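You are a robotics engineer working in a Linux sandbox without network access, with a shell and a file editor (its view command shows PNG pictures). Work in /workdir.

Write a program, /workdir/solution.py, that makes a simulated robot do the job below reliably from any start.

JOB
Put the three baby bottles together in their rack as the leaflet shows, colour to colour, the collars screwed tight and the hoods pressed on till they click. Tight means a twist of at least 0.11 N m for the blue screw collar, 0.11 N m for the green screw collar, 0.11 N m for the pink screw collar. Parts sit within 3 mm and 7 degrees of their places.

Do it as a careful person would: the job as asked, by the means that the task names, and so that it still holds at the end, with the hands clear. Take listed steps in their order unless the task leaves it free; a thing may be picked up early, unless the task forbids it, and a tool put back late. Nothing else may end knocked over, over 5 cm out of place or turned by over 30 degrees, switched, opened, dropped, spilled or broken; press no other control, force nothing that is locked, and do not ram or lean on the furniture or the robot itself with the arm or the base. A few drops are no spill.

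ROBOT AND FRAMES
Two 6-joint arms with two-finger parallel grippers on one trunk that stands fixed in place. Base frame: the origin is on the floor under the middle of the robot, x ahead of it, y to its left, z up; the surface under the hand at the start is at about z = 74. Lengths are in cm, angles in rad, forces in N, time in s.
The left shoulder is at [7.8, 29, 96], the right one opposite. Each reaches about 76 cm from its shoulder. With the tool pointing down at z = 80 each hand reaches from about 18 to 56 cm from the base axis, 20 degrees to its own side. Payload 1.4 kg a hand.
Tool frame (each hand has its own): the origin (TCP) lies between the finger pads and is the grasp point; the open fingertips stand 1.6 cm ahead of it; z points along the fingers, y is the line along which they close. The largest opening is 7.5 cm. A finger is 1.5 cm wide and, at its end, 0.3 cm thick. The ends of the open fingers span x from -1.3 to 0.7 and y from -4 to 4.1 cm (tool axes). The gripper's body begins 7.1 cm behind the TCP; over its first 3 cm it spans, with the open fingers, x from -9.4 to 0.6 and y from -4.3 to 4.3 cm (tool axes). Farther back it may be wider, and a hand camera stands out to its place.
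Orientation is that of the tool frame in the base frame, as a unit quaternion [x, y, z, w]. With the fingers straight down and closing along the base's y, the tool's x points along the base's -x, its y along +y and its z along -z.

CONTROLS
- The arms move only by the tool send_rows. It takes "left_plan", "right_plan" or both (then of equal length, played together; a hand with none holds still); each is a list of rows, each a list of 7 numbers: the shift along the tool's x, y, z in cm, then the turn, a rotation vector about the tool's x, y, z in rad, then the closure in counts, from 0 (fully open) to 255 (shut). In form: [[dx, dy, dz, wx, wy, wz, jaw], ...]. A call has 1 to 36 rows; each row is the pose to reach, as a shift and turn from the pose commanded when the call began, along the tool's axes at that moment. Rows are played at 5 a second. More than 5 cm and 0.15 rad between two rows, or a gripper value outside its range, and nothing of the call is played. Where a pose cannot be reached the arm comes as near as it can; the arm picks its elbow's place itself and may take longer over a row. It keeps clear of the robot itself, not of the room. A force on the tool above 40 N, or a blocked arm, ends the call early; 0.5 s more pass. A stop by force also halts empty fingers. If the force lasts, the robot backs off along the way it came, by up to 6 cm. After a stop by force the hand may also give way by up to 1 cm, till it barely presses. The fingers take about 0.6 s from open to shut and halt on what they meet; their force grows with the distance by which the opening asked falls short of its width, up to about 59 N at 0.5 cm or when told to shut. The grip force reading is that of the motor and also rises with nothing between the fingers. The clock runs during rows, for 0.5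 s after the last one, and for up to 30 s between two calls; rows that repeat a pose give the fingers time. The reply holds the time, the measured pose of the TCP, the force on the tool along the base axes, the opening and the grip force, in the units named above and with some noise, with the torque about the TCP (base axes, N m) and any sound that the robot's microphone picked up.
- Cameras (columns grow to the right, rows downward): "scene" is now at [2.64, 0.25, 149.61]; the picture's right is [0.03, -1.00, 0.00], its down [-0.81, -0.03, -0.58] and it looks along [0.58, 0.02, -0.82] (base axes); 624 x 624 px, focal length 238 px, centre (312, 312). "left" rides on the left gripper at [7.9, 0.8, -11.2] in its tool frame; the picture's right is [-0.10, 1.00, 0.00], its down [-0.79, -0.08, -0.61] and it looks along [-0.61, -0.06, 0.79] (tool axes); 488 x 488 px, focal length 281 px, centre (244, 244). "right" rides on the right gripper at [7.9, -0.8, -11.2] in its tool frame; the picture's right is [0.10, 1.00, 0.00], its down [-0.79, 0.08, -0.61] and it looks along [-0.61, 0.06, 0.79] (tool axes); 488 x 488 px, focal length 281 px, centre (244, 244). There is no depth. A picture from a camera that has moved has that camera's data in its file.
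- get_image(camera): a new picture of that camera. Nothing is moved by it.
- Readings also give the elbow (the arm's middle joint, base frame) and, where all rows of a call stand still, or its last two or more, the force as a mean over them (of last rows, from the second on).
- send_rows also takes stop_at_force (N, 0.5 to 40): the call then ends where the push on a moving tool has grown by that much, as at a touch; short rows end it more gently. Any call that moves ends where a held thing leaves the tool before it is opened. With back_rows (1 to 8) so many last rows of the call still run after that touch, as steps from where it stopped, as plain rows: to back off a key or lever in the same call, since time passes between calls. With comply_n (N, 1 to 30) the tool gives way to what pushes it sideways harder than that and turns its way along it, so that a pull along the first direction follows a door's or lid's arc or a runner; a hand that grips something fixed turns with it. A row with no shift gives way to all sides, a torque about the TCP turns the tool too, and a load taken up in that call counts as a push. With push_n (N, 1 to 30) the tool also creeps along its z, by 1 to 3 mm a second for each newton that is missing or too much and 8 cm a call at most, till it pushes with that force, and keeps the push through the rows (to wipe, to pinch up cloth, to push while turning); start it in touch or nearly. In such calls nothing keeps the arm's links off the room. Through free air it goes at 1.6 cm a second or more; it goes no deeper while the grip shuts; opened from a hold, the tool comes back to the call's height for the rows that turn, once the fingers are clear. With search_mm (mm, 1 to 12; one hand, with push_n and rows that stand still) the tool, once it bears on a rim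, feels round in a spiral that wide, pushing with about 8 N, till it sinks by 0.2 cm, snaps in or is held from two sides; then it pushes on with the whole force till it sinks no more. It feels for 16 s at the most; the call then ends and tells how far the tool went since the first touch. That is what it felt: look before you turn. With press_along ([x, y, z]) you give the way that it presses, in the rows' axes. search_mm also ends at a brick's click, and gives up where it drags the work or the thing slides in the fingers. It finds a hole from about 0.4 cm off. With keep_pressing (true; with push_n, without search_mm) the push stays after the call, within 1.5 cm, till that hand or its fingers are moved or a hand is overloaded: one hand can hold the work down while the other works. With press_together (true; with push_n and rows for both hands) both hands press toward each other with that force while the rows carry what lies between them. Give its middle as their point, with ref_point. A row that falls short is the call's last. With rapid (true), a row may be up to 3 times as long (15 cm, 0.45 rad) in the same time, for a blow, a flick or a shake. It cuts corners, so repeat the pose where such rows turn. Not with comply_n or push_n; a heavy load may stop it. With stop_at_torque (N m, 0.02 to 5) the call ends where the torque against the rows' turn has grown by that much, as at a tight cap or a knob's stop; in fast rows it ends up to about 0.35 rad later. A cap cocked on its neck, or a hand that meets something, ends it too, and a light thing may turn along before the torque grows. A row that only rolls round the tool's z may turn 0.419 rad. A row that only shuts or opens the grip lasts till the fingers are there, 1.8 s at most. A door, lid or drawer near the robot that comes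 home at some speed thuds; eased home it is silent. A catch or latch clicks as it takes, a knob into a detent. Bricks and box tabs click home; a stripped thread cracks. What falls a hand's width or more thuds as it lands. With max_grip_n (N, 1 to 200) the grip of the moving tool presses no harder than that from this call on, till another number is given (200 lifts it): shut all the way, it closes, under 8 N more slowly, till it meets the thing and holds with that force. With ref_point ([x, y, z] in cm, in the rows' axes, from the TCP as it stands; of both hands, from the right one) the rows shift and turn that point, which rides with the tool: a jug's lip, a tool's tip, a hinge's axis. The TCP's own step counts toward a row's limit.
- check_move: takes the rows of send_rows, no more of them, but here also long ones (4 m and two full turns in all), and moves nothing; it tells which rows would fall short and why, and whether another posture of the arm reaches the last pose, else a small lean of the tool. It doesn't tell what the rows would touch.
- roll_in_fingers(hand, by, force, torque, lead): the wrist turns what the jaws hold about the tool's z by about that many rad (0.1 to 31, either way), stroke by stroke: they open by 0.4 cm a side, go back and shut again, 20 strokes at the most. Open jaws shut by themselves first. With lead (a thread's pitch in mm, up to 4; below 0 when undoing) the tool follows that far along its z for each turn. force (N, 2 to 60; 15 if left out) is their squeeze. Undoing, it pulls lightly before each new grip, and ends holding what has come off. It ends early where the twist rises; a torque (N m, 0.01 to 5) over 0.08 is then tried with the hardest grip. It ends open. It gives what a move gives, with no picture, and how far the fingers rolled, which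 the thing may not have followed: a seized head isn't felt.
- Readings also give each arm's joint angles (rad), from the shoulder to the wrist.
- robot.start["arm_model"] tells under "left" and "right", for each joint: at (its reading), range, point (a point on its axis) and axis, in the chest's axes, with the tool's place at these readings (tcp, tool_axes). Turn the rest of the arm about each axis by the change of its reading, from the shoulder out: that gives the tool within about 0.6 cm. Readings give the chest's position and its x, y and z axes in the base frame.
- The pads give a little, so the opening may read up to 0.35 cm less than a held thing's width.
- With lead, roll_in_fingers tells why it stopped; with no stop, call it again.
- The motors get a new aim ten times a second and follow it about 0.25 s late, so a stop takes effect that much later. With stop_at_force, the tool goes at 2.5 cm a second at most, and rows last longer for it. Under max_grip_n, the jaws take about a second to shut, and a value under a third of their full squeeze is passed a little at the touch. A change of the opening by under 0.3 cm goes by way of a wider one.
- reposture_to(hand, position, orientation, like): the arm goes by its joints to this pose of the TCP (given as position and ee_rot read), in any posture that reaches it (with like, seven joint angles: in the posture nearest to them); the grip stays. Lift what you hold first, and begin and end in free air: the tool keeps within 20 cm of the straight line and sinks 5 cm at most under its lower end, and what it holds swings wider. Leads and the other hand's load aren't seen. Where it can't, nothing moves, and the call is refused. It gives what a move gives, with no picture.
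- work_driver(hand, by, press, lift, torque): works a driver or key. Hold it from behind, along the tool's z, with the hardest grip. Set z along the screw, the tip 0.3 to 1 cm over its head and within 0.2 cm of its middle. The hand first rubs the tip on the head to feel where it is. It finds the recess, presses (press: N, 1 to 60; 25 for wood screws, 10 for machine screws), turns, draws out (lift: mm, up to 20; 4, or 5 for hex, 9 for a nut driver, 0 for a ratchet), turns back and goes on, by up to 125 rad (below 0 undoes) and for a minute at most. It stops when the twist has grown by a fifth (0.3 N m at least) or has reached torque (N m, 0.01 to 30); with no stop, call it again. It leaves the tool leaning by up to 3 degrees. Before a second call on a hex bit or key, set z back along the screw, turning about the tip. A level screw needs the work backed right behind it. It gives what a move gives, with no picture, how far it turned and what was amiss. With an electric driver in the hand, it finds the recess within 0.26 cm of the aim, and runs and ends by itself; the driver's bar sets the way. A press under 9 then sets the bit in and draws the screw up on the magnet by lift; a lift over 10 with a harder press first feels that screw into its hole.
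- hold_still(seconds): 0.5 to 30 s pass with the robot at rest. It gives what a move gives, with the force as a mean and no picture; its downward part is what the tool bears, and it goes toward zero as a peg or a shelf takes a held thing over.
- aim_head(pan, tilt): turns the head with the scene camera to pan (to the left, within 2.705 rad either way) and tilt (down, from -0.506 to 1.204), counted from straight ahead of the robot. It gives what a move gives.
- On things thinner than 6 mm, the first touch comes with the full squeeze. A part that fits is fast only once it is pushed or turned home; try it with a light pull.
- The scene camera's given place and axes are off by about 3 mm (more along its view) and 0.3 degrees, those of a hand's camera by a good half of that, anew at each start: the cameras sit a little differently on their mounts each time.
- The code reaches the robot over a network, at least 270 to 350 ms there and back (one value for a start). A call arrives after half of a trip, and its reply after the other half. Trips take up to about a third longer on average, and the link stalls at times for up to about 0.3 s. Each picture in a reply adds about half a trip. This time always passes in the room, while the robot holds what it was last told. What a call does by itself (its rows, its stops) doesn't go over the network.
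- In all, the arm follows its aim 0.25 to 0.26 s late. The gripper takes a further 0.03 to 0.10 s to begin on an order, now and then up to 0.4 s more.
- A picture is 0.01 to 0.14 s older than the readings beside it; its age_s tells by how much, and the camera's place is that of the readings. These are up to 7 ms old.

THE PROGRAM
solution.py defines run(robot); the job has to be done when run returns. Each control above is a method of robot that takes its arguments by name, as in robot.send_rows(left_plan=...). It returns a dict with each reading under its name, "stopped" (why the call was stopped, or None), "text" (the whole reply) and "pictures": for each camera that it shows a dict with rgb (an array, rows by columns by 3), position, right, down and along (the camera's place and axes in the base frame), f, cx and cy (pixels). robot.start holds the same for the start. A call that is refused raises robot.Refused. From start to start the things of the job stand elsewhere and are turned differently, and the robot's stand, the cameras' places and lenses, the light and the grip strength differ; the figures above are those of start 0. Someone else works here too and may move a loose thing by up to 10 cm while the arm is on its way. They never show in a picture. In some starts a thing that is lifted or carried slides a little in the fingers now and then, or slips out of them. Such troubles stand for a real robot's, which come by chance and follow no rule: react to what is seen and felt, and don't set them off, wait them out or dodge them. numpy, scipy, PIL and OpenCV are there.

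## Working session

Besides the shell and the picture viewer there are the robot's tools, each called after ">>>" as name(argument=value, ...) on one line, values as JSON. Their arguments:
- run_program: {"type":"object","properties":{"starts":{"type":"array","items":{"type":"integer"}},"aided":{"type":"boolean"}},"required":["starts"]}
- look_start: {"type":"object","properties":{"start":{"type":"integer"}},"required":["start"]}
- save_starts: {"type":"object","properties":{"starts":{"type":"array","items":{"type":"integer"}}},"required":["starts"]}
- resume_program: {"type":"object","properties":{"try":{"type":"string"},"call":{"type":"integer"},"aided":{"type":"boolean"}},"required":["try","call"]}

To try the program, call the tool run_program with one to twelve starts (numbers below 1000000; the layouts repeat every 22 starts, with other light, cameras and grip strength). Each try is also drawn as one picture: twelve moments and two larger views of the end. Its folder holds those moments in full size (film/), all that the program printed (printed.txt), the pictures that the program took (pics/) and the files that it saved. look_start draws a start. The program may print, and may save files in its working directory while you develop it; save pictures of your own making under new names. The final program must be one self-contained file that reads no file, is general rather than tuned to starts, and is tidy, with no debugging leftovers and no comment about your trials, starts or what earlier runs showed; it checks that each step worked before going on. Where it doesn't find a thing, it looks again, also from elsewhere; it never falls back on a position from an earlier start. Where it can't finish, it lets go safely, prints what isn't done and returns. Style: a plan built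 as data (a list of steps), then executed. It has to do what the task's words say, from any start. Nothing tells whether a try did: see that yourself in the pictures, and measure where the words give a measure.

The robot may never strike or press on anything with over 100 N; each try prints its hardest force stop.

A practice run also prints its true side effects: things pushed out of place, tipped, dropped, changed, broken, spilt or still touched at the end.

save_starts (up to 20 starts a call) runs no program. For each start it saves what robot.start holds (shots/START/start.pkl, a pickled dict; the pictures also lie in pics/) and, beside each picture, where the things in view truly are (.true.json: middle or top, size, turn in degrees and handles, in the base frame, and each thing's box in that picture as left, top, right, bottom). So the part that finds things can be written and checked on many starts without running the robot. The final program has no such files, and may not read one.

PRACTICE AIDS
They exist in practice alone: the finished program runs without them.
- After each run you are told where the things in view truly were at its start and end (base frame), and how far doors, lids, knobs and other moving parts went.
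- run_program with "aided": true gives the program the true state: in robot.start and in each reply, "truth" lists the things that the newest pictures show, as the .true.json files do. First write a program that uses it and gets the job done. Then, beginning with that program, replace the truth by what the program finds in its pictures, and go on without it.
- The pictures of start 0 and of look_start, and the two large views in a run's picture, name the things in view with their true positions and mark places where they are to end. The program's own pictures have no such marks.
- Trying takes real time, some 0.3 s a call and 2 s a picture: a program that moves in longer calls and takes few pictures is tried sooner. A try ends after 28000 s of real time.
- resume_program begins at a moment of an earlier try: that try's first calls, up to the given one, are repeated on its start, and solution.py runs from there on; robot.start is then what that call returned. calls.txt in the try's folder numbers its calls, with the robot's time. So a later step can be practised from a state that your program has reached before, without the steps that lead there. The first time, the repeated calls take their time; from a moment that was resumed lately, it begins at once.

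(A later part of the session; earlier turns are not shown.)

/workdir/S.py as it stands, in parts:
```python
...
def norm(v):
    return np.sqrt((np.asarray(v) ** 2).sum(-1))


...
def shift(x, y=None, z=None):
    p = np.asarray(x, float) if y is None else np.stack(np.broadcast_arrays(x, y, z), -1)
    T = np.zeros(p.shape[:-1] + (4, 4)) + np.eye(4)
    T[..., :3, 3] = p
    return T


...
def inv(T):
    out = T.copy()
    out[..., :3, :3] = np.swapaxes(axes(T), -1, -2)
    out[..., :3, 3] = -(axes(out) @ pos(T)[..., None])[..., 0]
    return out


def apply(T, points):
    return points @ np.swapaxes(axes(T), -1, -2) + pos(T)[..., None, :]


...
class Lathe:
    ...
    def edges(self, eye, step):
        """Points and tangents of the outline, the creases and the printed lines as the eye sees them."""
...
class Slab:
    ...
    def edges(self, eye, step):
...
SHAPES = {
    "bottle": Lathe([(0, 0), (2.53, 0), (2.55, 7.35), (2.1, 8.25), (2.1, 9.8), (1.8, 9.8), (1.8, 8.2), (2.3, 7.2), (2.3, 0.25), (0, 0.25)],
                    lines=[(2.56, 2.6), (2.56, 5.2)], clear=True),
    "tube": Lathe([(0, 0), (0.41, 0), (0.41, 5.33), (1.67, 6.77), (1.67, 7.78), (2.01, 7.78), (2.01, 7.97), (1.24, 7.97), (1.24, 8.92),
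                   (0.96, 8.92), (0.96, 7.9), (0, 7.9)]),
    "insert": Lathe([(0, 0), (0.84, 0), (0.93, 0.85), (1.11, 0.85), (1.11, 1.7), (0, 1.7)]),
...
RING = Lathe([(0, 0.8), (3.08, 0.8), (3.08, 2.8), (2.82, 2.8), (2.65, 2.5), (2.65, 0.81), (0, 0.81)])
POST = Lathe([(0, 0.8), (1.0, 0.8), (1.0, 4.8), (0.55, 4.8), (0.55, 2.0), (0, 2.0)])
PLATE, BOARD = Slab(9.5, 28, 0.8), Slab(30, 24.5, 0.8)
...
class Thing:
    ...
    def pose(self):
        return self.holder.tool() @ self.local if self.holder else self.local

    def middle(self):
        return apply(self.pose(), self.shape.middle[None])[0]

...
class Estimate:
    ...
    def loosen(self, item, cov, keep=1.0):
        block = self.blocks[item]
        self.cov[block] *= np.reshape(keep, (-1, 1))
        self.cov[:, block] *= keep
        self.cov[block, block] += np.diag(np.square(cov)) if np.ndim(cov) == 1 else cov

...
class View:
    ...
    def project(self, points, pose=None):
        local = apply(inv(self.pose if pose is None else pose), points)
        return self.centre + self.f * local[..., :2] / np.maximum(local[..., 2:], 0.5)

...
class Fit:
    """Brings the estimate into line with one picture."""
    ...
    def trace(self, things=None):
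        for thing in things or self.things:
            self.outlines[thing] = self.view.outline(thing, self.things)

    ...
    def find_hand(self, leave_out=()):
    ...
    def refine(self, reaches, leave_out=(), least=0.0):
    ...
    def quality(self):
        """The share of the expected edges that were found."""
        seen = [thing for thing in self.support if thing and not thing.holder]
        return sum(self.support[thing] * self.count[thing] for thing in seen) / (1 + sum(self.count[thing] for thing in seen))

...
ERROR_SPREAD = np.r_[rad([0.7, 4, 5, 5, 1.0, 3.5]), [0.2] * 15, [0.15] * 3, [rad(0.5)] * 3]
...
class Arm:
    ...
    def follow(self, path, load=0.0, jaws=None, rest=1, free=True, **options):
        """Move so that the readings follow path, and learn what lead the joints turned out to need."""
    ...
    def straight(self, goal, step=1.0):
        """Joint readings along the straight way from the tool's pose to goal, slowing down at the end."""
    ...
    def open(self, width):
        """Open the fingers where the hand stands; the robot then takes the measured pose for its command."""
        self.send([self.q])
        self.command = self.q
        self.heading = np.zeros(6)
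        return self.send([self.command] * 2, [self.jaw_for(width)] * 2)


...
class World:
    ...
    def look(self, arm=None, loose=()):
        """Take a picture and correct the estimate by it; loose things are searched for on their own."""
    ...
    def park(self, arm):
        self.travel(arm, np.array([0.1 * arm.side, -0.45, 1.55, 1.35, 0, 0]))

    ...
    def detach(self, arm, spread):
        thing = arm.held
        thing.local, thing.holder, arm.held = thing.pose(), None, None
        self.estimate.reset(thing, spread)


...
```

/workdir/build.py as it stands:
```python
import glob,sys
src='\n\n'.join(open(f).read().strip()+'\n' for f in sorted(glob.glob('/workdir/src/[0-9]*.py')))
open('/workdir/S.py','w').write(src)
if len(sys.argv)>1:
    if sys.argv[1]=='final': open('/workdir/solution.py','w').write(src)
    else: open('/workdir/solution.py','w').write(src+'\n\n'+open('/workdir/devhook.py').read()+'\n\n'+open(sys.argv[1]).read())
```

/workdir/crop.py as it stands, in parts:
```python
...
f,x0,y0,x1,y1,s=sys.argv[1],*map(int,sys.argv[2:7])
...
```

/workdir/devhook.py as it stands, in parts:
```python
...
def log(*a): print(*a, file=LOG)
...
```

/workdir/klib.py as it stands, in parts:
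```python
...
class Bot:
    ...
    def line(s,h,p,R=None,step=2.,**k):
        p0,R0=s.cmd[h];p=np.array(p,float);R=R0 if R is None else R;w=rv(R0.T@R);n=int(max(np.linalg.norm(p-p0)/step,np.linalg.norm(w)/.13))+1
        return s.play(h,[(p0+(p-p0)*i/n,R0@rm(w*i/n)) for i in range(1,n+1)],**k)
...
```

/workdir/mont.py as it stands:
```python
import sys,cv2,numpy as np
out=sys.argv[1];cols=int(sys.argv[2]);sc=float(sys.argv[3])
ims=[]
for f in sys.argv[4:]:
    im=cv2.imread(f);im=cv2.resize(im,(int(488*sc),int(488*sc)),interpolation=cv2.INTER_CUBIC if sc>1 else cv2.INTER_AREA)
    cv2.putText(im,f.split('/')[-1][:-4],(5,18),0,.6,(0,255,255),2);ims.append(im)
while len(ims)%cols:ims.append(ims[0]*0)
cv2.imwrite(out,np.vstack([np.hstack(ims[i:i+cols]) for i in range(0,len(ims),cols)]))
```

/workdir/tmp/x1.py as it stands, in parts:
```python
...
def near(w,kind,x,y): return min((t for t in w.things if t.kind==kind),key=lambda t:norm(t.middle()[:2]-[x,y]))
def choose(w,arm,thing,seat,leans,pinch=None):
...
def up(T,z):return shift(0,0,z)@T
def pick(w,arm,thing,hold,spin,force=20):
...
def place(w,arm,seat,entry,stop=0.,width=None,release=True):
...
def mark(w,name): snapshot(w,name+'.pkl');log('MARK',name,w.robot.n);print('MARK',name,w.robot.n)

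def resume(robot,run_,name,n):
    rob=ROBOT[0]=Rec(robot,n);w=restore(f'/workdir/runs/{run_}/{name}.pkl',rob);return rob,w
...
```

```bash
cd /workdir && d=$(ls -d runs/* | tail -1); echo $d; sed -n '20,200p' $d/log.txt
```

```text
runs/013_start0
cost 0.020847384338284876
  #16 t=29.2 r 6r at [ 51.15 -12.2   86.99] miss [ 0.13 -0.57  1.17] dq [-11 -33  14   3   1  -2] F [9.1 3.4 1.5] T [ 0.    0.11 -0.05] w 5.07
  #17 LOOK q=0.77 n=847 r dp [-0.23 -0.35 -0.21] dw [ 0.2  0.  -0.4] pink bottle:[-0.05 -0.07 -0.01]/1d s0.60
  #18 t=32.4 r 6r at [ 51.01 -11.63  83.74] miss [ 0.09 -0.11 -0.06] dq [ -4  -4  11 -11  -3   7] F [-1.2 -1.7  2.4] T [0.03 0.08 0.09] w 5.07
  #19 LOOK q=0.76 n=882 r dp [ 0.05 -0.11  0.03] dw [ 0.  -0.1 -0.1] pink bottle:[ 0.  0. -0.]/0d s0.38
  #20 t=34.7 r 3r at [ 51.02 -11.59  83.77] miss [ 0.1  -0.04  0.06] dq [-2 -1 -1 -2 -2 -2] F [2.9 1.1 1.7] T [ 0.03  0.01 -0.01] w 5.07
  #21 t=36.2 r 3r at [ 50.8  -11.68  83.57] miss [-0.12 -0.1  -0.13] dq [ -1  -1   7  -1  -2 -10] F [4.8 0.7 1.4] T [0.   0.09 0.12] w 5.07
  #22 t=37.6 r 3r at [ 50.77 -11.63  83.51] miss [-0.15 -0.04 -0.05] dq [ 1  6 -9 13  2  0] F [-7.4 -3.9 -1. ] T [-0.01  0.09  0.08] w 5.07
  #23 t=39.1 r 3r at [ 50.84 -11.59  83.62] miss [-0.08 -0.02 -0.08] dq [ 0 -1  5 -2 -1  0] F [ 0.7 -0.9 -3.2] T [0.04 0.07 0.03] w 5.07
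  #24 LOOK q=0.80 n=869 r dp [-0.06 -0.03 -0.07] dw [-0.1  0.2 -0. ] pink bottle:[-0. -0. -0.]/0d s0.36
    TRUTH pink baby bottle [50.8, -11.6, 81.9] yaw -163.0 tilt 1 est-true [ 0.22 -0.01  0.04]
  #25 t=42.5 r 8r at [ 51.12 -11.29  81.38] miss [ 0.19  0.23 -0.12] dq [ 2  7 -9 -5 -1  7] F [2.9 0.4 3. ] T [ 0.04  0.12 -0.1 ] w 5.07
  #26 LOOK q=0.82 n=841 r dp [ 0.04 -0.03  0.05] dw [ 0.2 -0.2 -0.1] pink bottle:[ 0. -0.  0.]/0d s0.36
    TRUTH pink baby bottle [51.2, -11.3, 79.7] yaw -162.0 tilt 2 est-true [0.24 0.   0.14]
  #29 LOOK q=0.77 n=889 r dp [-0.05 -0.01 -0.03] dw [-0.1  0.   0.1] pink bottle:[ 0.12  0.12 -0.06]/1d s0.59
    TRUTH pink baby bottle [51.3, -11.4, 79.7] yaw -162.0 tilt 0 est-true [ 0.1   0.04 -0.06]
  #30 t=49.3 r 8r at [ 51.09 -11.39  86.27] miss [-0.02 -0.02 -0.09] dq [ 0  2 -1  1  2  0] F [-0.1 -1.2 -3.4] T [ 0.06 -0.1  -0.01] w 6.68
  #31 LOOK q=0.77 n=903 r dp [-0.06 -0.02 -0.03] dw [-0.2  0.  -0. ]
seated pink bottle [ 51.29 -11.4   74.75] [0.02 0.01 1.  ] seat [ 51.17 -11.54  74.8 ]
  #32 t=54.0 r 13r at [ 26.94 -32.43 115.58] miss [-0.55 -0.03  0.79] dq [  3 -25 -11   5   8  -1] F [1.  1.4 3.5] T [ 0.05 -0.08 -0.01] w 6.68
MARK bottle 32
choose tube 6.696603614390736 lean 80.0 w 4.05 spin 277.5
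PICK tube
  #33 t=57.8 l 13r at [37.01 39.66 81.77] miss [-0.02 -0.   -0.39] dq [ 0 12 -1 -6  0  7] F [ 0.7 -0.3  2.9] T [-0.09  0.05 -0.07] w 5.8
  #34 LOOK q=0.86 n=570 l dp [-0.01 -0.99  0.2 ] dw [-1.9  3.  -1.2]
  #35 t=60.6 l 4r at [36.76 39.65 80.51] miss [-0.02 -0.11 -0.16] dq [-3  9 -5  5  0  1] F [ 8.2  2.9 -2.4] T [-0.15  0.05 -0.1 ] w 5.8
  #36 LOOK q=0.84 n=522 l dp [-0.08 -0.17 -0.14] dw [0.1 0.6 0.2]
  #37 t=63.5 l 6r at [36.76 39.68 77.2 ] miss [-0.02 -0.07  0.02] dq [ 1  1 -2  5  5  0] F [ 1.4 -0.9  3.5] T [0.03 0.06 0.09] w 5.8
  #38 LOOK q=0.73 n=520 l dp [0.13 0.03 0.27] dw [ 0.2 -0.1  0. ]
  #39 t=65.6 l 3r at [36.97 39.77 77.39] miss [0.17 0.05 0.2 ] dq [ 0 -9  3 -6  0  0] F [-0.2 -1.   2.2] T [0.05 0.04 0.06] w 5.8
  #40 t=67.1 l 3r at [36.77 39.74 77.13] miss [-0.04  0.02 -0.06] dq [ 1  1  1 -2  0  0] F [-0.1 -0.6  2.1] T [0.03 0.08 0.04] w 5.8
gripped 3.8 16.4
  #42 t=72.0 l 7r at [36.61 39.61 81.05] miss [-0.02 -0.09  0.02] dq [-2 -4  5 -3  0 -4] F [ 0.7 -0.2 -3.8] T [ 0.05 -0.07 -0.02] w 3.79
  #43 LOOK q=0.94 n=421 l dp [-0.06 -0.01 -0.3 ] dw [0.2 0.3 0.3] tube:[-0.1  -0.19  0.09]/3d s0.95
    TRUTH vent tube [35.9, 36.5, 79.7] yaw 159.0 tilt 79 est-true [-0.2   0.18 -0.2 ]
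inhand [ 7.48 -0.43  1.83] [-0.99  0.05 -0.15] planned [ 7.68 -0.    1.85] [-0.98  0.   -0.17]
PLACE tube
cost 3.063387228440969
  #44 t=78.3 l 22r at [45.55 -6.41 92.09] miss [ 0.18  0.23 -0.34] dq [ 3  6 -2  6 -9 -4] F [0.4 0.4 3.7] T [ 0.04  0.14 -0.01] w 3.79
  #45 LOOK q=0.77 n=353 l dp [ 1.39  2.22 -0.78] dw [ 1.8 -0.3  0.6] tube:[-0.06 -0.07 -0.04]/0d s0.72
    TRUTH vent tube [47.8, -5.4, 87.9] yaw 14.0 tilt 1 est-true [-0.46  0.84  0.37]
  #46 t=81.2 l 5r at [46.95 -7.8  93.77] miss [-0.06 -0.02  0.1 ] dq [-1 -4  0  6 -1  2] F [-5.9  6.3  0.6] T [-0.01 -0.12 -0.09] w 3.79
  #47 t=83.8 l 8r at [ 50.89 -10.76  93.39] miss [-0.1   0.05 -0.07] dq [ 0 -2  6 -4  2  3] F [-7.3  6.9  1.7] T [-0.13 -0.04  0.06] w 3.79
  #48 LOOK q=0.64 n=287 l dp [-0.32 -0.29 -0.05] dw [-0.1  0.5 -0.1] tube:[-0.02 -0.    0.01]/0d s0.86
    TRUTH vent tube [51.4, -12.5, 89.8] yaw 12.0 tilt 2 est-true [-0.44  0.83  0.4 ]
  #49 t=86.0 l 3r at [ 50.79 -10.87  93.47] miss [-0.14 -0.13 -0.03] dq [-3 -2 -3 11 -1 -3] F [-3.   2.8  0.8] T [0.02 0.13 0.05] w 3.79
  #50 t=88.6 l 8r at [ 51.04 -10.72  88.32] miss [ 0.06  0.07 -0.03] dq [ 1  3  2 -8 -2  2] F [-0.6 -0.7  3.8] T [0.06 0.12 0.04] w 3.79
  #51 LOOK q=0.61 n=336 l dp [-0.14 -0.06 -0.24] dw [0.8 0.4 0.1] tube:[-0.01  0.   -0.  ]/0d s0.91
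    TRUTH vent tube [52.1, -12.1, 84.9] yaw 13.0 tilt 2 est-true [-0.76  0.78  0.04]
  #52 t=90.8 l 3r at [ 51.01 -10.79  88.39] miss [0.05 0.02 0.13] dq [ 0 -2 -1 -1 -2  1] F [ 0.2 -0.9  1.1] T [0.07 0.11 0.04] w 3.79
  #53 t=93.5 l 8r at [ 51.06 -10.79  85.89] miss [ 0.09 -0.    0.45] dq [ 1 -5  1 -8 -1 -2] F [-6.   5.2  3.7] T [0.14 0.03 0.02] w 3.79
  #54 LOOK q=0.39 n=386 l dp [ 0.11 -0.01 -0.19] dw [-0.1  0.  -0.2] tube:[-0.  0. -0.]/0d s0.89
    TRUTH vent tube [52.3, -12.2, 82.7] yaw 12.0 tilt 2 est-true [-0.65  0.78 -0.1 ]
  #57 LOOK q=0.46 n=433 l dp [ 0.05 -0.01 -0.01] dw [0.1 0.1 0.1] tube:[-0.07 -0.04  0.1 ]/1d s0.78
    TRUTH vent tube [51.2, -11.4, 81.3] yaw 10.0 tilt 0 est-true [ 0.09 -0.03 -0.02]
  #58 t=100.2 l 8r at [ 51.27 -10.77  90.46] miss [ 0.06  0.14 -0.36] dq [ 3  6  2 -3  3  1] F [-0.3  0.3 -5.9] T [-0.09 -0.07  0.01] w 5.38
  #59 LOOK q=0.61 n=366 l dp [-0.04 -0.03  0.2 ] dw [ 0.8  0.4 -0.4]
seated tube [ 51.2  -11.41  76.79] [0.01 0.   1.  ] seat [ 51.34 -11.39  76.71]
MARK tube 59
choose insert 3.1384933029263937 lean 50.0 w 2.2 spin 345.0
PICK insert
  #60 t=104.9 l 11r at [42.06 21.05 79.92] miss [-0.05  0.38 -0.28] dq [ 15   9   7 -15  13   6] F [ 0.  -1.   3.8] T [0.13 0.06 0.  ] w 4.15
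  #61 LOOK q=0.77 n=947 l dp [ 0.6  -0.43 -0.07] dw [-0.4  1.1  0.3]
  #62 t=108.2 l 4r at [42.24 20.75 78.91] miss [0.1  0.1  0.21] dq [ 2 -7  1  1  0  4] F [1.9 1.1 3.5] T [-0.06  0.06  0.02] w 3.96
  #63 LOOK q=0.73 n=1016 l dp [0.08 0.19 0.11] dw [-0.2  0.   0.2]
  #64 t=110.8 l 4r at [41.98 20.63 77.13] miss [-0.13 -0.04 -0.1 ] dq [ 1  1  2  2  4 -5] F [1.1 1.1 4.5] T [ 0.04  0.13 -0.07] w 3.96
  #65 LOOK q=0.78 n=813 l dp [0.08 0.03 0.12] dw [ 0.  -0.  -0.1]
gripped 2.2 14.9
  #67 t=116.6 l 7r at [42.26 20.57 81.09] miss [ 0.25 -0.01 -0.15] dq [ 3 14 -9 -5  3  3] F [-0.6  0.2 -5.3] T [-0.03 -0.09 -0.04] w 2.2
  #68 LOOK q=0.63 n=890 l dp [-0.11 -0.02 -0.3 ] dw [0.3 0.3 0. ] insert:[-0.   -0.19 -0.05]/1d s0.95
    TRUTH vent insert [43.0, 20.1, 79.1] yaw 147.0 tilt 1 est-true [-0.15  0.17  0.15]
inhand [ 1.3  -0.06  2.15] [-0.75 -0.03 -0.66] planned [ 1.34 -0.    2.17] [-0.77  0.   -0.64]
MARK ins0 68
PLACE insert
cost 2.5344789672469483
  #69 t=120.8 l 11r at [ 50.28 -10.8   90.46] miss [-0.52  0.03 -0.12] dq [-5 -7 10 12  2  5] F [ 0.4 -1.1  2.9] T [ 0.07  0.1  -0.1 ] w 2.2
  #70 LOOK q=0.81 n=583 l dp [ 0.91  0.34 -0.09] dw [0.9 0.8 0. ] insert:[-0.15 -0.02  0.  ]/1d s0.92
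  #71 t=123.7 l 5r at [ 50.89 -10.76  88.53] miss [ 0.16 -0.    0.04] dq [ 2  1  1 -8  2  2] F [0.4 0.  3.8] T [ 0.08  0.05 -0.07] w 2.2
  #72 LOOK q=0.74 n=705 l dp [ 0.26  0.01 -0.08] dw [ 0.1 -0.   0.1] insert:[ 0.  0. -0.]/0d s0.37
  #73 t=125.8 l 3r at [ 50.73 -10.77  88.28] miss [-0.05 -0.    0.02] dq [-1  0 -3  6 -1  0] F [-0.1  0.9  0.5] T [ 0.   -0.15  0.02] w 2.2
  #74 LOOK q=0.76 n=752 l dp [ 0.05  0.04 -0.1 ] dw [0.2 0.  0.2] insert:[ 0.01 -0.   -0.01]/0d s0.43
    TRUTH vent insert [51.2, -11.2, 86.6] yaw 124.0 tilt 3 est-true [ 0.09 -0.16  0.14]
  #75 t=128.5 l 5r at [ 50.78 -10.79  87.28] miss [0.04 0.01 0.15] dq [ 0 -3  3 -4 -3  0] F [-0.6  1.8  3.3] T [ 0.02  0.14 -0.03] w 2.2
  #76 LOOK q=0.80 n=788 l dp [ 0.02 -0.02  0.09] dw [-0.2  0.1 -0.1] insert:[0. 0. 0.]/0d s0.46
    TRUTH vent insert [51.3, -11.3, 85.8] yaw 124.0 tilt 2 est-true [ 0.03 -0.15  0.14]
  #79 LOOK q=0.79 n=873 l dp [-0.02 -0.01 -0.13] dw [ 0.1  0.2 -0.1] insert:[-0.03  0.05  0.14]/0d s0.81
    TRUTH vent insert [51.2, -11.3, 85.8] yaw 124.0 tilt 0 est-true [ 0.07 -0.07  0.03]
  #80 t=135.2 l 8r at [ 50.7  -10.6   92.15] miss [-0.09  0.25 -0.24] dq [ 2 -1  6  6  0  2] F [-0.4  0.8 -5.8] T [-0.09 -0.06  0.01] w 3.77
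  #81 LOOK q=0.89 n=542 l dp [ 0.1  -0.07 -0.25] dw [ 0.3  0.4 -0. ]
seated insert [ 51.19 -11.3   85.  ] [0.01 0.   1.  ] seat [ 51.29 -11.43  84.84]
MARK ins 81
```

```bash
cd /workdir && python3 mont.py tmp/a.png 2 0.75 runs/013_start0/snap/00{45,48,51,54}.jpg; python3 mont.py tmp/b.png 2 0.75 runs/013_start0/snap/00{70,72,76,79}.jpg
```

```text
(no output)
```

View /workdir/tmp/a.png

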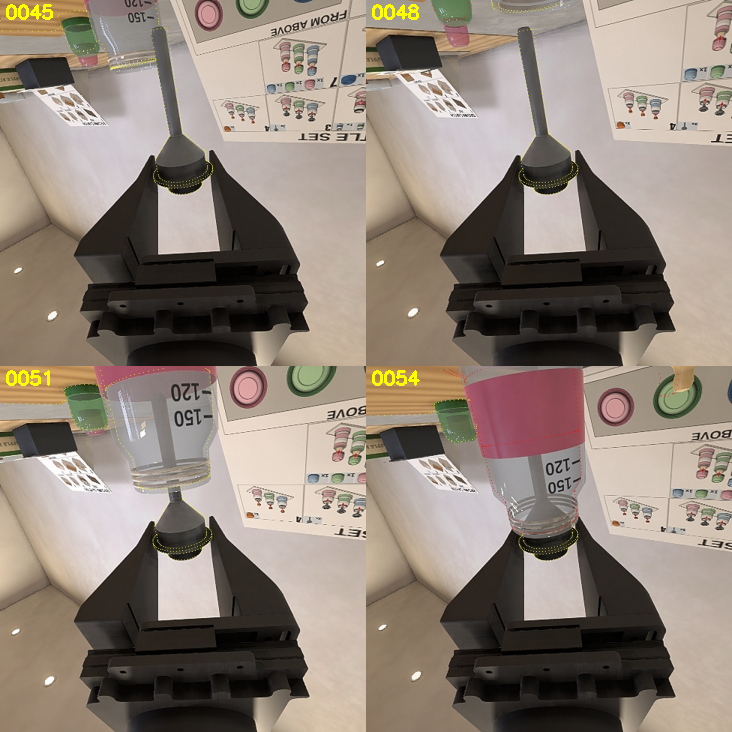

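View /workdir/tmp/b.png

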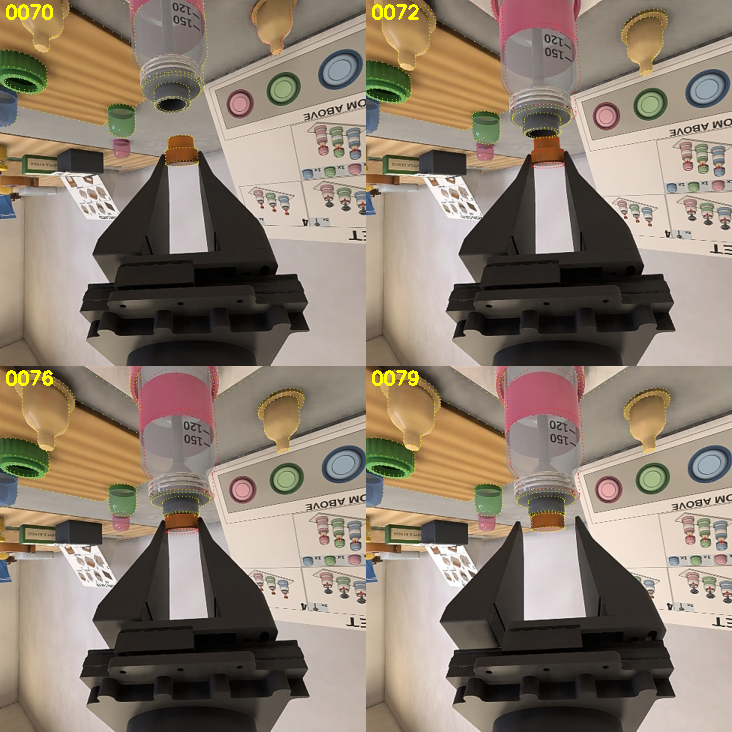

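```bash
cd /workdir && cat crop.py; cat > dev.py <<'EOF'
"""offline helpers"""
import sys; sys.path.insert(0,'/workdir')
import S, pickle, glob, os
from S import *
np.set_printoptions(precision=2, suppress=True, linewidth=200)
def _shared(): return dict(SHAPES, RING=RING, POST=POST, PLATE=PLATE, BOARD=BOARD)
def restore(name, robot=None):
    class U(pickle.Unpickler):
        def persistent_load(s, k): return robot if k == 'robot' else _shared()[k]
    return U(open(name, 'rb')).load()
def load(name):
    w, v, truth = restore(name)
    v.rgb = cv2.imdecode(v.rgb, 1); v.cover = cv2.imdecode(v.cover, 0)
    r, g, b = np.moveaxis(np.log(cv2.GaussianBlur(v.rgb.astype("f4"), (0, 0), 0.6) + 12), -1, 0)
    v.tones = np.dstack([(r + g + b) / 3, 1.5 * (r - g), 1.2 * ((r + g) / 2 - b)])
    return w, v, truth
def side_view(v, pose, r=3.4, z0=-.5, z1=11.5, k=60):
    """picture resampled on the plane through the thing's axis, facing the camera"""
    eye = apply(inv(pose), v.eye[None])[0]; b = np.arctan2(eye[1], eye[0])
    Z, R = np.meshgrid(np.arange(z1, z0, -1 / k), np.arange(-r, r, 1 / k), indexing='ij')
    d = np.hypot(*eye[:2]); c = abs(R) / d
    a = b + np.sign(R) * np.arccos(c)
    P = np.stack([abs(R) * np.cos(a), abs(R) * np.sin(a), Z], -1)
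    px = v.project(apply(pose, P.reshape(-1, 3))).reshape(R.shape + (2,)).astype('f4')
    im = cv2.remap(v.rgb[..., ::-1].copy(), px, None, cv2.INTER_CUBIC)
    for z in range(int(np.ceil(z0)), int(z1) + 1):
        y = int((z1 - z) * k); cv2.line(im, (0, y), (12, y), (0, 255, 255)); cv2.putText(im, str(z), (12, y + 4), 0, .4, (0, 255, 255))
    for x in range(-int(r), int(r) + 1):
        X = int((x + r) * k); cv2.line(im, (X, 0), (X, 12), (0, 255, 255))
    return im
EOF
python3 - <<'EOF'
import cv2,glob,numpy as np
fs=sorted(glob.glob('/workdir/runs/013_start0/pics/*.png'));print([f.split('/')[-1] for f in fs])
EOF
```

```text
import sys,cv2
f,x0,y0,x1,y1,s=sys.argv[1],*map(int,sys.argv[2:7])
im=cv2.imread(f)[y0:y1,x0:x1]
cv2.imwrite(sys.argv[7] if len(sys.argv)>7 else 'tmp/c.png',cv2.resize(im,None,fx=s,fy=s,interpolation=cv2.INTER_CUBIC))
['000_left.png', '000_right.png', '000_scene.png', '005_scene.png', '007_right.png', '010_right.png', '012_right.png', '019_right.png', '021_right.png', '024_right.png', '030_right.png', '032_right.png', '036_right.png', '038_right.png', '043_left.png', '045_left.png', '048_left.png', '054_left.png', '057_left.png', '061_left.png', '064_left.png', '068_left.png', '072_left.png', '074_left.png', '077_left.png', '079_left.png', '082_left.png', '085_left.png', '088_left.png', '091_left.png', '093_left.png', '095_left.png', '099_left.png', '101_left.png']
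```

```bash
cd /workdir && python3 - <<'EOF'
import cv2,numpy as np
ims=[]
for f,(x0,y0,x1,y1) in (('007_right',(140,60,340,260)),('024_right',(140,60,340,260)),('077_left',(120,0,320,200)),('093_left',(130,0,330,200))):
    im=cv2.imread(f'runs/013_start0/pics/{f}.png')[y0:y1,x0:x1];ims.append(cv2.resize(im[::-1,::-1],None,fx=3,fy=3,interpolation=cv2.INTER_CUBIC))
cv2.imwrite('tmp/a.png',np.vstack([np.hstack(ims[:2]),np.hstack(ims[2:])]))
EOF
```

```text
(no output)
```

View /workdir/tmp/a.png

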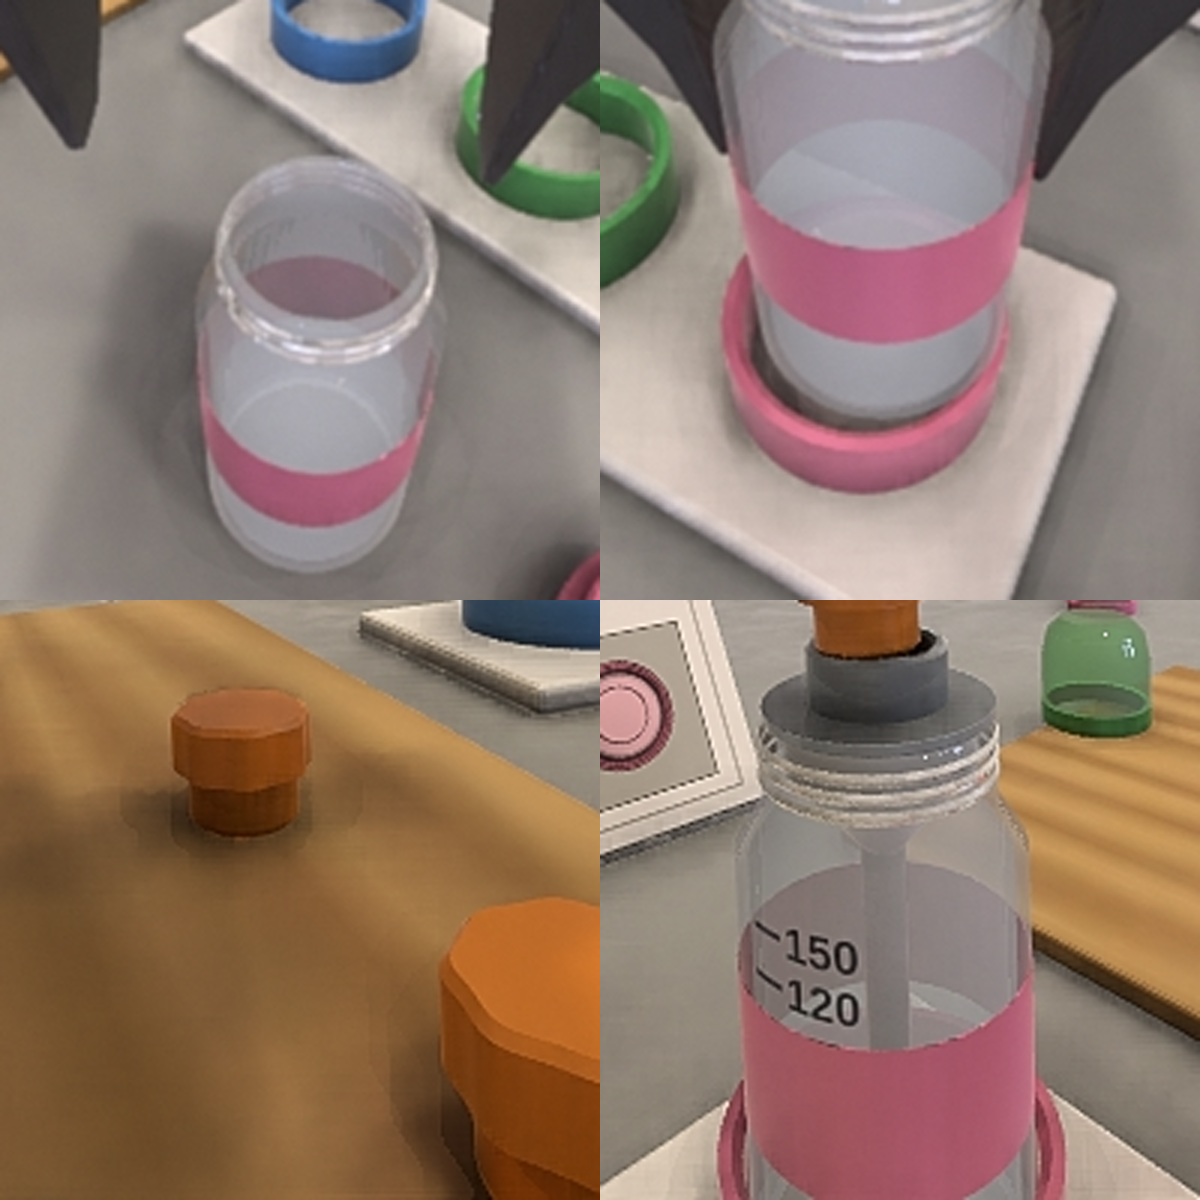

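```bash
cd /workdir && python3 - <<'EOF'
from dev import *
ims=[]
for n in (7,31,51,54,72,81):
    fs=[f for f in sorted(glob.glob('runs/013_start0/snap/*.pkl')) if int(f[-8:-4])>=n]
    w,v,truth=load(fs[0]);b=[t for t in w.things if str(t)=='pink bottle'][0]
    tb=[t for t in truth if t['name']=='pink baby bottle']
    print(fs[0],b.middle(),b.pose()[:3,2],tb[0]['centre'] if tb else None)
    if tb:b.local=shift(np.array(tb[0]['centre'])-[0,0,4.9])
    f=Fit(v,w.things,w.estimate);w.estimate.loosen(v.arm,ERROR_SPREAD*np.r_[[0]*21,[4]*6]);f.find_hand([b]);f.refine((4,3,3),leave_out=[b]);f.trace();f.refine((2,2),leave_out=[b]);print(f.quality(),{str(k):round(x,2) for k,x in f.support.items()})
    ims.append(side_view(v,b.pose(),k=50))
cv2.imwrite('tmp/a.png',np.vstack([np.hstack(ims[:3]),np.hstack(ims[3:])]))
EOF
```

```text
runs/013_start0/snap/0008.pkl [37.61 -3.5  78.9 ] [ 0.   -0.01  1.  ] [37.7, -3.5, 78.9]
0.7825278810408922 {'rack': np.float64(0.79), 'board': np.float64(0.82), 'tube': np.float64(1.0), 'insert': np.float64(0.86), 'teat': np.float64(0.86), 'None': np.float64(0.73)}
runs/013_start0/snap/0031.pkl [ 51.4  -11.36  79.64] [0.02 0.01 1.  ] [51.3, -11.4, 79.7]
0.8172413793103448 {'rack': np.float64(0.8), 'board': np.float64(0.83), 'teat': np.float64(0.96), 'None': np.float64(0.63)}
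runs/013_start0/snap/0051.pkl [ 51.37 -11.37  79.64] [0.02 0.01 1.  ] [51.3, -11.4, 79.7]
0.9772727272727273 {'board': np.float64(1.0), 'tube': np.float64(0.91), 'green hood': np.float64(1.0)}
runs/013_start0/snap/0054.pkl [ 51.37 -11.37  79.64] [0.02 0.01 1.  ] [51.5, -11.6, 79.9]
0.46116504854368934 {'rack': np.float64(0.28), 'board': np.float64(1.0), 'tube': np.float64(0.94), 'teat': np.float64(0.56), 'green hood': np.float64(0.97)}
runs/013_start0/snap/0072.pkl [ 51.42 -11.39  79.59] [0.02 0.01 1.  ] [51.2, -11.4, 79.7]
0.8732106339468303 {'rack': np.float64(0.34), 'board': np.float64(1.0), 'insert': np.float64(0.39), 'teat': np.float64(0.97), 'tube': np.float64(0.85), 'blue hood': np.float64(0.9), 'green collar': np.float64(0.95), 'green hood': np.float64(1.0)}
runs/013_start0/snap/0081.pkl [ 51.43 -11.4   79.59] [0.02 0.01 1.  ] [51.2, -11.4, 79.7]
0.9360613810741688 {'board': np.float64(1.0), 'insert': np.float64(0.98), 'teat': np.float64(0.89), 'tube': np.float64(0.87), 'blue hood': np.float64(1.0), 'green collar': np.float64(0.96), 'green hood': np.float64(1.0), 'None': np.float64(0.44)}
```

View /workdir/tmp/a.png

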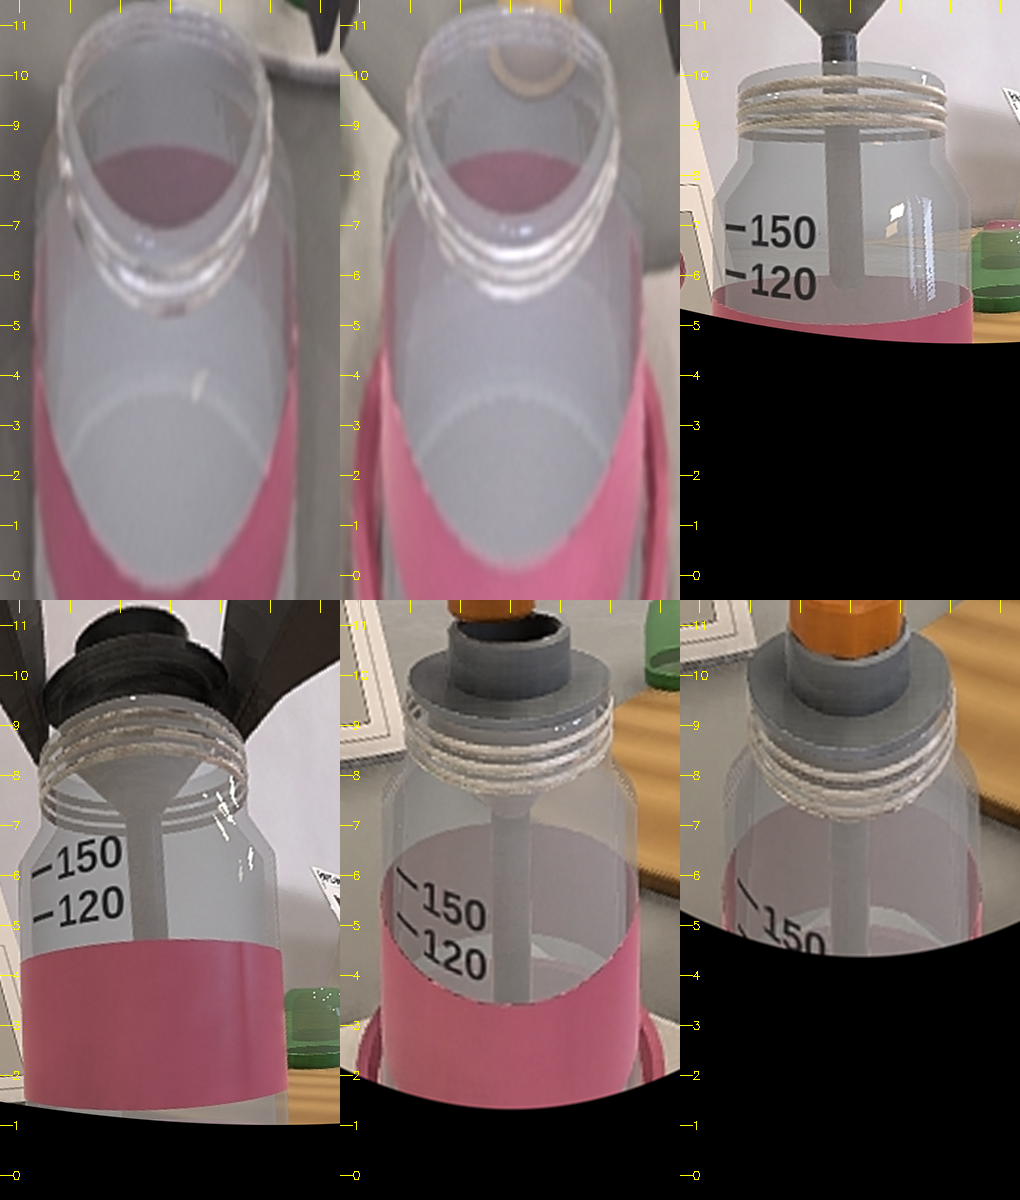

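```bash
cd /workdir && python3 - <<'EOF'
from dev import *
def overlay(fit, sc=2):
    v = fit.view; im = cv2.resize(np.ascontiguousarray(v.rgb[..., ::-1]), None, fx=sc, fy=sc, interpolation=cv2.INTER_CUBIC)
    for t in fit.things:
        P = fit.edges(t)[0]
        if len(P):
            col = (0, 0, 255) if fit.support.get(t, 0) < .5 else (0, 255, 255)
            for a, b in (v.project(P) + .5) * sc:
                if 0 <= a < im.shape[1] - 1 and 0 <= b < im.shape[0] - 1: im[int(b):int(b) + 2, int(a):int(a) + 2] = col
    return im
ims=[]
for n in (51,54):
    w,v,truth=load(f'runs/013_start0/snap/{n:04d}.pkl');b=[t for t in w.things if str(t)=='pink bottle'][0];t=v.arm.held
    print(v.eye,b.middle(),t.middle(),t.local,np.degrees(v.arm.error[:6]),v.arm.error[6:],v.mount.offset)
    ims.append(cv2.imread(f'runs/013_start0/snap/{n:04d}.jpg')[:600,200:750])
cv2.imwrite('tmp/a.png',np.hstack(ims))
EOF
```

```text
[41.93 -2.58 82.42] [ 51.37 -11.37  79.64] [ 51.5  -11.3   85.18] [[ 0.03  0.15 -0.99  7.4 ]
 [ 0.99  0.13  0.05 -0.51]
 [ 0.14 -0.98 -0.14  1.81]
 [ 0.    0.    0.    1.  ]] [ 0.19  1.82 -1.57  3.51  0.21  1.3 ] [ 0.04 -0.05 -0.04  0.12 -0.33  0.03  0.35 -0.7   0.26  0.01  0.    0.03  0.01  0.25 -0.03 -0.05  0.01 -0.03  0.01  0.   -0.  ] [[ 1.   -0.   -0.    0.01]
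 [ 0.    1.    0.    0.01]
 [ 0.   -0.    1.    0.15]
 [ 0.    0.    0.    1.  ]]
[41.99 -2.71 79.86] [ 51.37 -11.37  79.64] [ 51.54 -11.4   82.78] [[ 0.03  0.15 -0.99  7.39]
 [ 0.99  0.13  0.05 -0.5 ]
 [ 0.14 -0.98 -0.14  1.8 ]
 [ 0.    0.    0.    1.  ]] [ 0.18  2.29 -2.24  4.02  0.19  1.33] [-0.04 -0.08 -0.01  0.12 -0.34  0.02  0.39 -0.67  0.25  0.03  0.    0.03 -0.04  0.26 -0.02 -0.12 -0.01 -0.12  0.01  0.01  0.  ] [[ 1.   -0.   -0.    0.01]
 [ 0.    1.    0.    0.01]
 [ 0.   -0.    1.    0.15]
 [ 0.    0.    0.    1.  ]]
```

View /workdir/tmp/a.png

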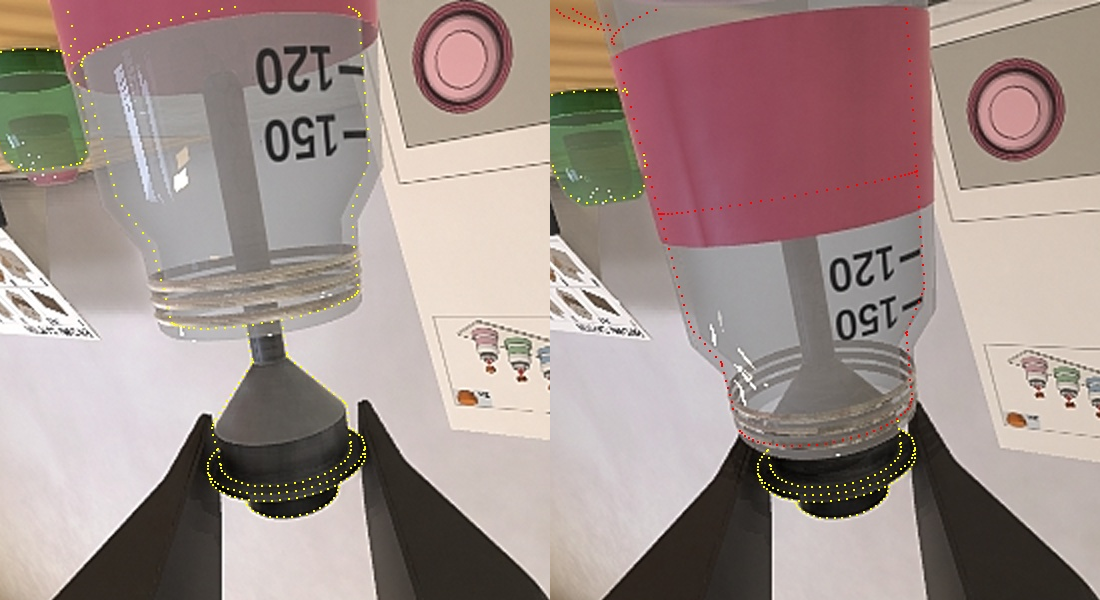

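```bash
cd /workdir && cat tmp/x1.py > tmp/e.py; cat >> tmp/e.py <<'EOF'
def tr(rob,*names):
    for t in rob.truth:
        if norm(np.array(t['centre'][:2])-[51.2,-11.4])<3:log('    TR',t['name'],t['centre'],t['yaw'],t['tilt'],{k:v for k,v in t.items() if k not in('name','centre','yaw','tilt','size','box')})
def run(robot):
    rob,w=resume(robot,'013_start0','ins',81);L,R=w.arms
    w.park(L)
    t=near(w,'tube',51.2,-11.4);e=near(w,'teat',45.8,-20.5);seat=lambda:t.pose()@shift(0,0,7.97)
    pick(w,R,e,*choose(w,R,e,seat(),range(0,60,10)),force=12);place(w,R,seat,1.8,0);tr(rob);mark(w,'teat')
    c=near(w,'collar',39.2,-12.3);seat=lambda:e.pose()@shift(0,0,-1.9)
    pick(w,R,c,*choose(w,R,c,seat(),range(0,60,10)),force=15);mark(w,'col0')
    goal=place(w,R,seat,4.7,1.6,release=False);tr(rob)
    for z in (1.2,.8,.4,0):
        R.follow(R.straight(up(goal(),z),.4),free=False);w.look(R);tr(rob)
    mark(w,'col1')
    R.open(R.width+1.6);w.detach(R,np.r_[.1,.1,.3,[.02]*3]);w.look(R,[c]);tr(rob);mark(w,'col2')
EOF
python3 build.py tmp/e.py
```

```text
(no output)
```

>>> resume_program(try="013_start0", call=81, aided=true)

```text
start 0: the program ran to its end; ended at 217 s after 52 calls; force stops 0; side effects: none; picture: runs/014_start0/film.png
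truly, at the start (base frame, cm): blue baby bottle middle [49.1, 46.9, 78.9], turned -101.0 degrees; vent tube middle [47.9, 34.0, 76.1], turned 148.0 degrees; vent insert middle [42.9, 20.4, 75.7], turned 146.0 degrees; bottle teat middle [45.8, -20.5, 77.1], turned -33.0 degrees; green baby bottle middle [76.5, 29.6, 78.9], turned -33.0 degrees; vent tube middle [36.0, 36.6, 76.0], turned 159.0 degrees; vent insert middle [35.5, 19.9, 75.7], turned 39.0 degrees; bottle teat middle [36.2, -40.1, 77.1], turned 78.0 degrees; pink baby bottle middle [37.7, -3.5, 78.9], turned -147.0 degrees; vent tube middle [33.4, 42.5, 75.3], turned 111.0 degrees; vent insert middle [53.8, 26.1, 75.7], turned 56.0 degrees; bottle teat middle [62.0, -7.3, 76.3], turned 125.0 degrees; blue screw collar middle [45.6, -51.4, 75.3], turned 6.0 degrees; blue teat hood middle [45.3, -41.1, 77.2], turned -123.0 degrees; green screw collar middle [46.6, -31.8, 76.1], turned 138.0 degrees; green teat hood middle [62.2, -35.2, 77.2], turned -79.0 degrees
truly, at the end (base frame, cm): blue baby bottle middle [49.1, 46.9, 78.9], turned -101.0 degrees; vent tube middle [47.9, 34.0, 76.1], turned 148.0 degrees; vent insert middle [51.2, -11.4, 85.8], turned 122.0 degrees; bottle teat middle [51.2, -11.3, 87.1], turned -5.0 degrees; green baby bottle middle [76.5, 29.6, 78.9], turned -33.0 degrees; vent tube middle [51.2, -11.4, 81.3], turned 1.0 degrees; vent insert middle [35.5, 19.9, 75.7], turned 39.0 degrees; pink baby bottle middle [51.2, -11.4, 79.7], turned -164.0 degrees; vent tube middle [33.4, 42.5, 75.3], turned 111.0 degrees; vent insert middle [53.8, 26.1, 75.7], turned 56.0 degrees; bottle teat middle [62.0, -7.3, 76.3], turned 125.0 degrees; blue teat hood middle [45.3, -41.1,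 77.2], turned -123.0 degrees; green screw collar middle [51.3, -11.3, 84.8], turned 145.0 degrees; green teat hood middle [62.2, -35.2, 77.2], turned -79.0 degrees; pink screw collar middle [39.2, -12.3, 75.3], turned 66.0 degrees; pink teat hood middle [74.5, -55.2, 76.4], turned -82.0 degrees
MARK teat 104
MARK col0 114
MARK col1 130
MARK col2 133
```

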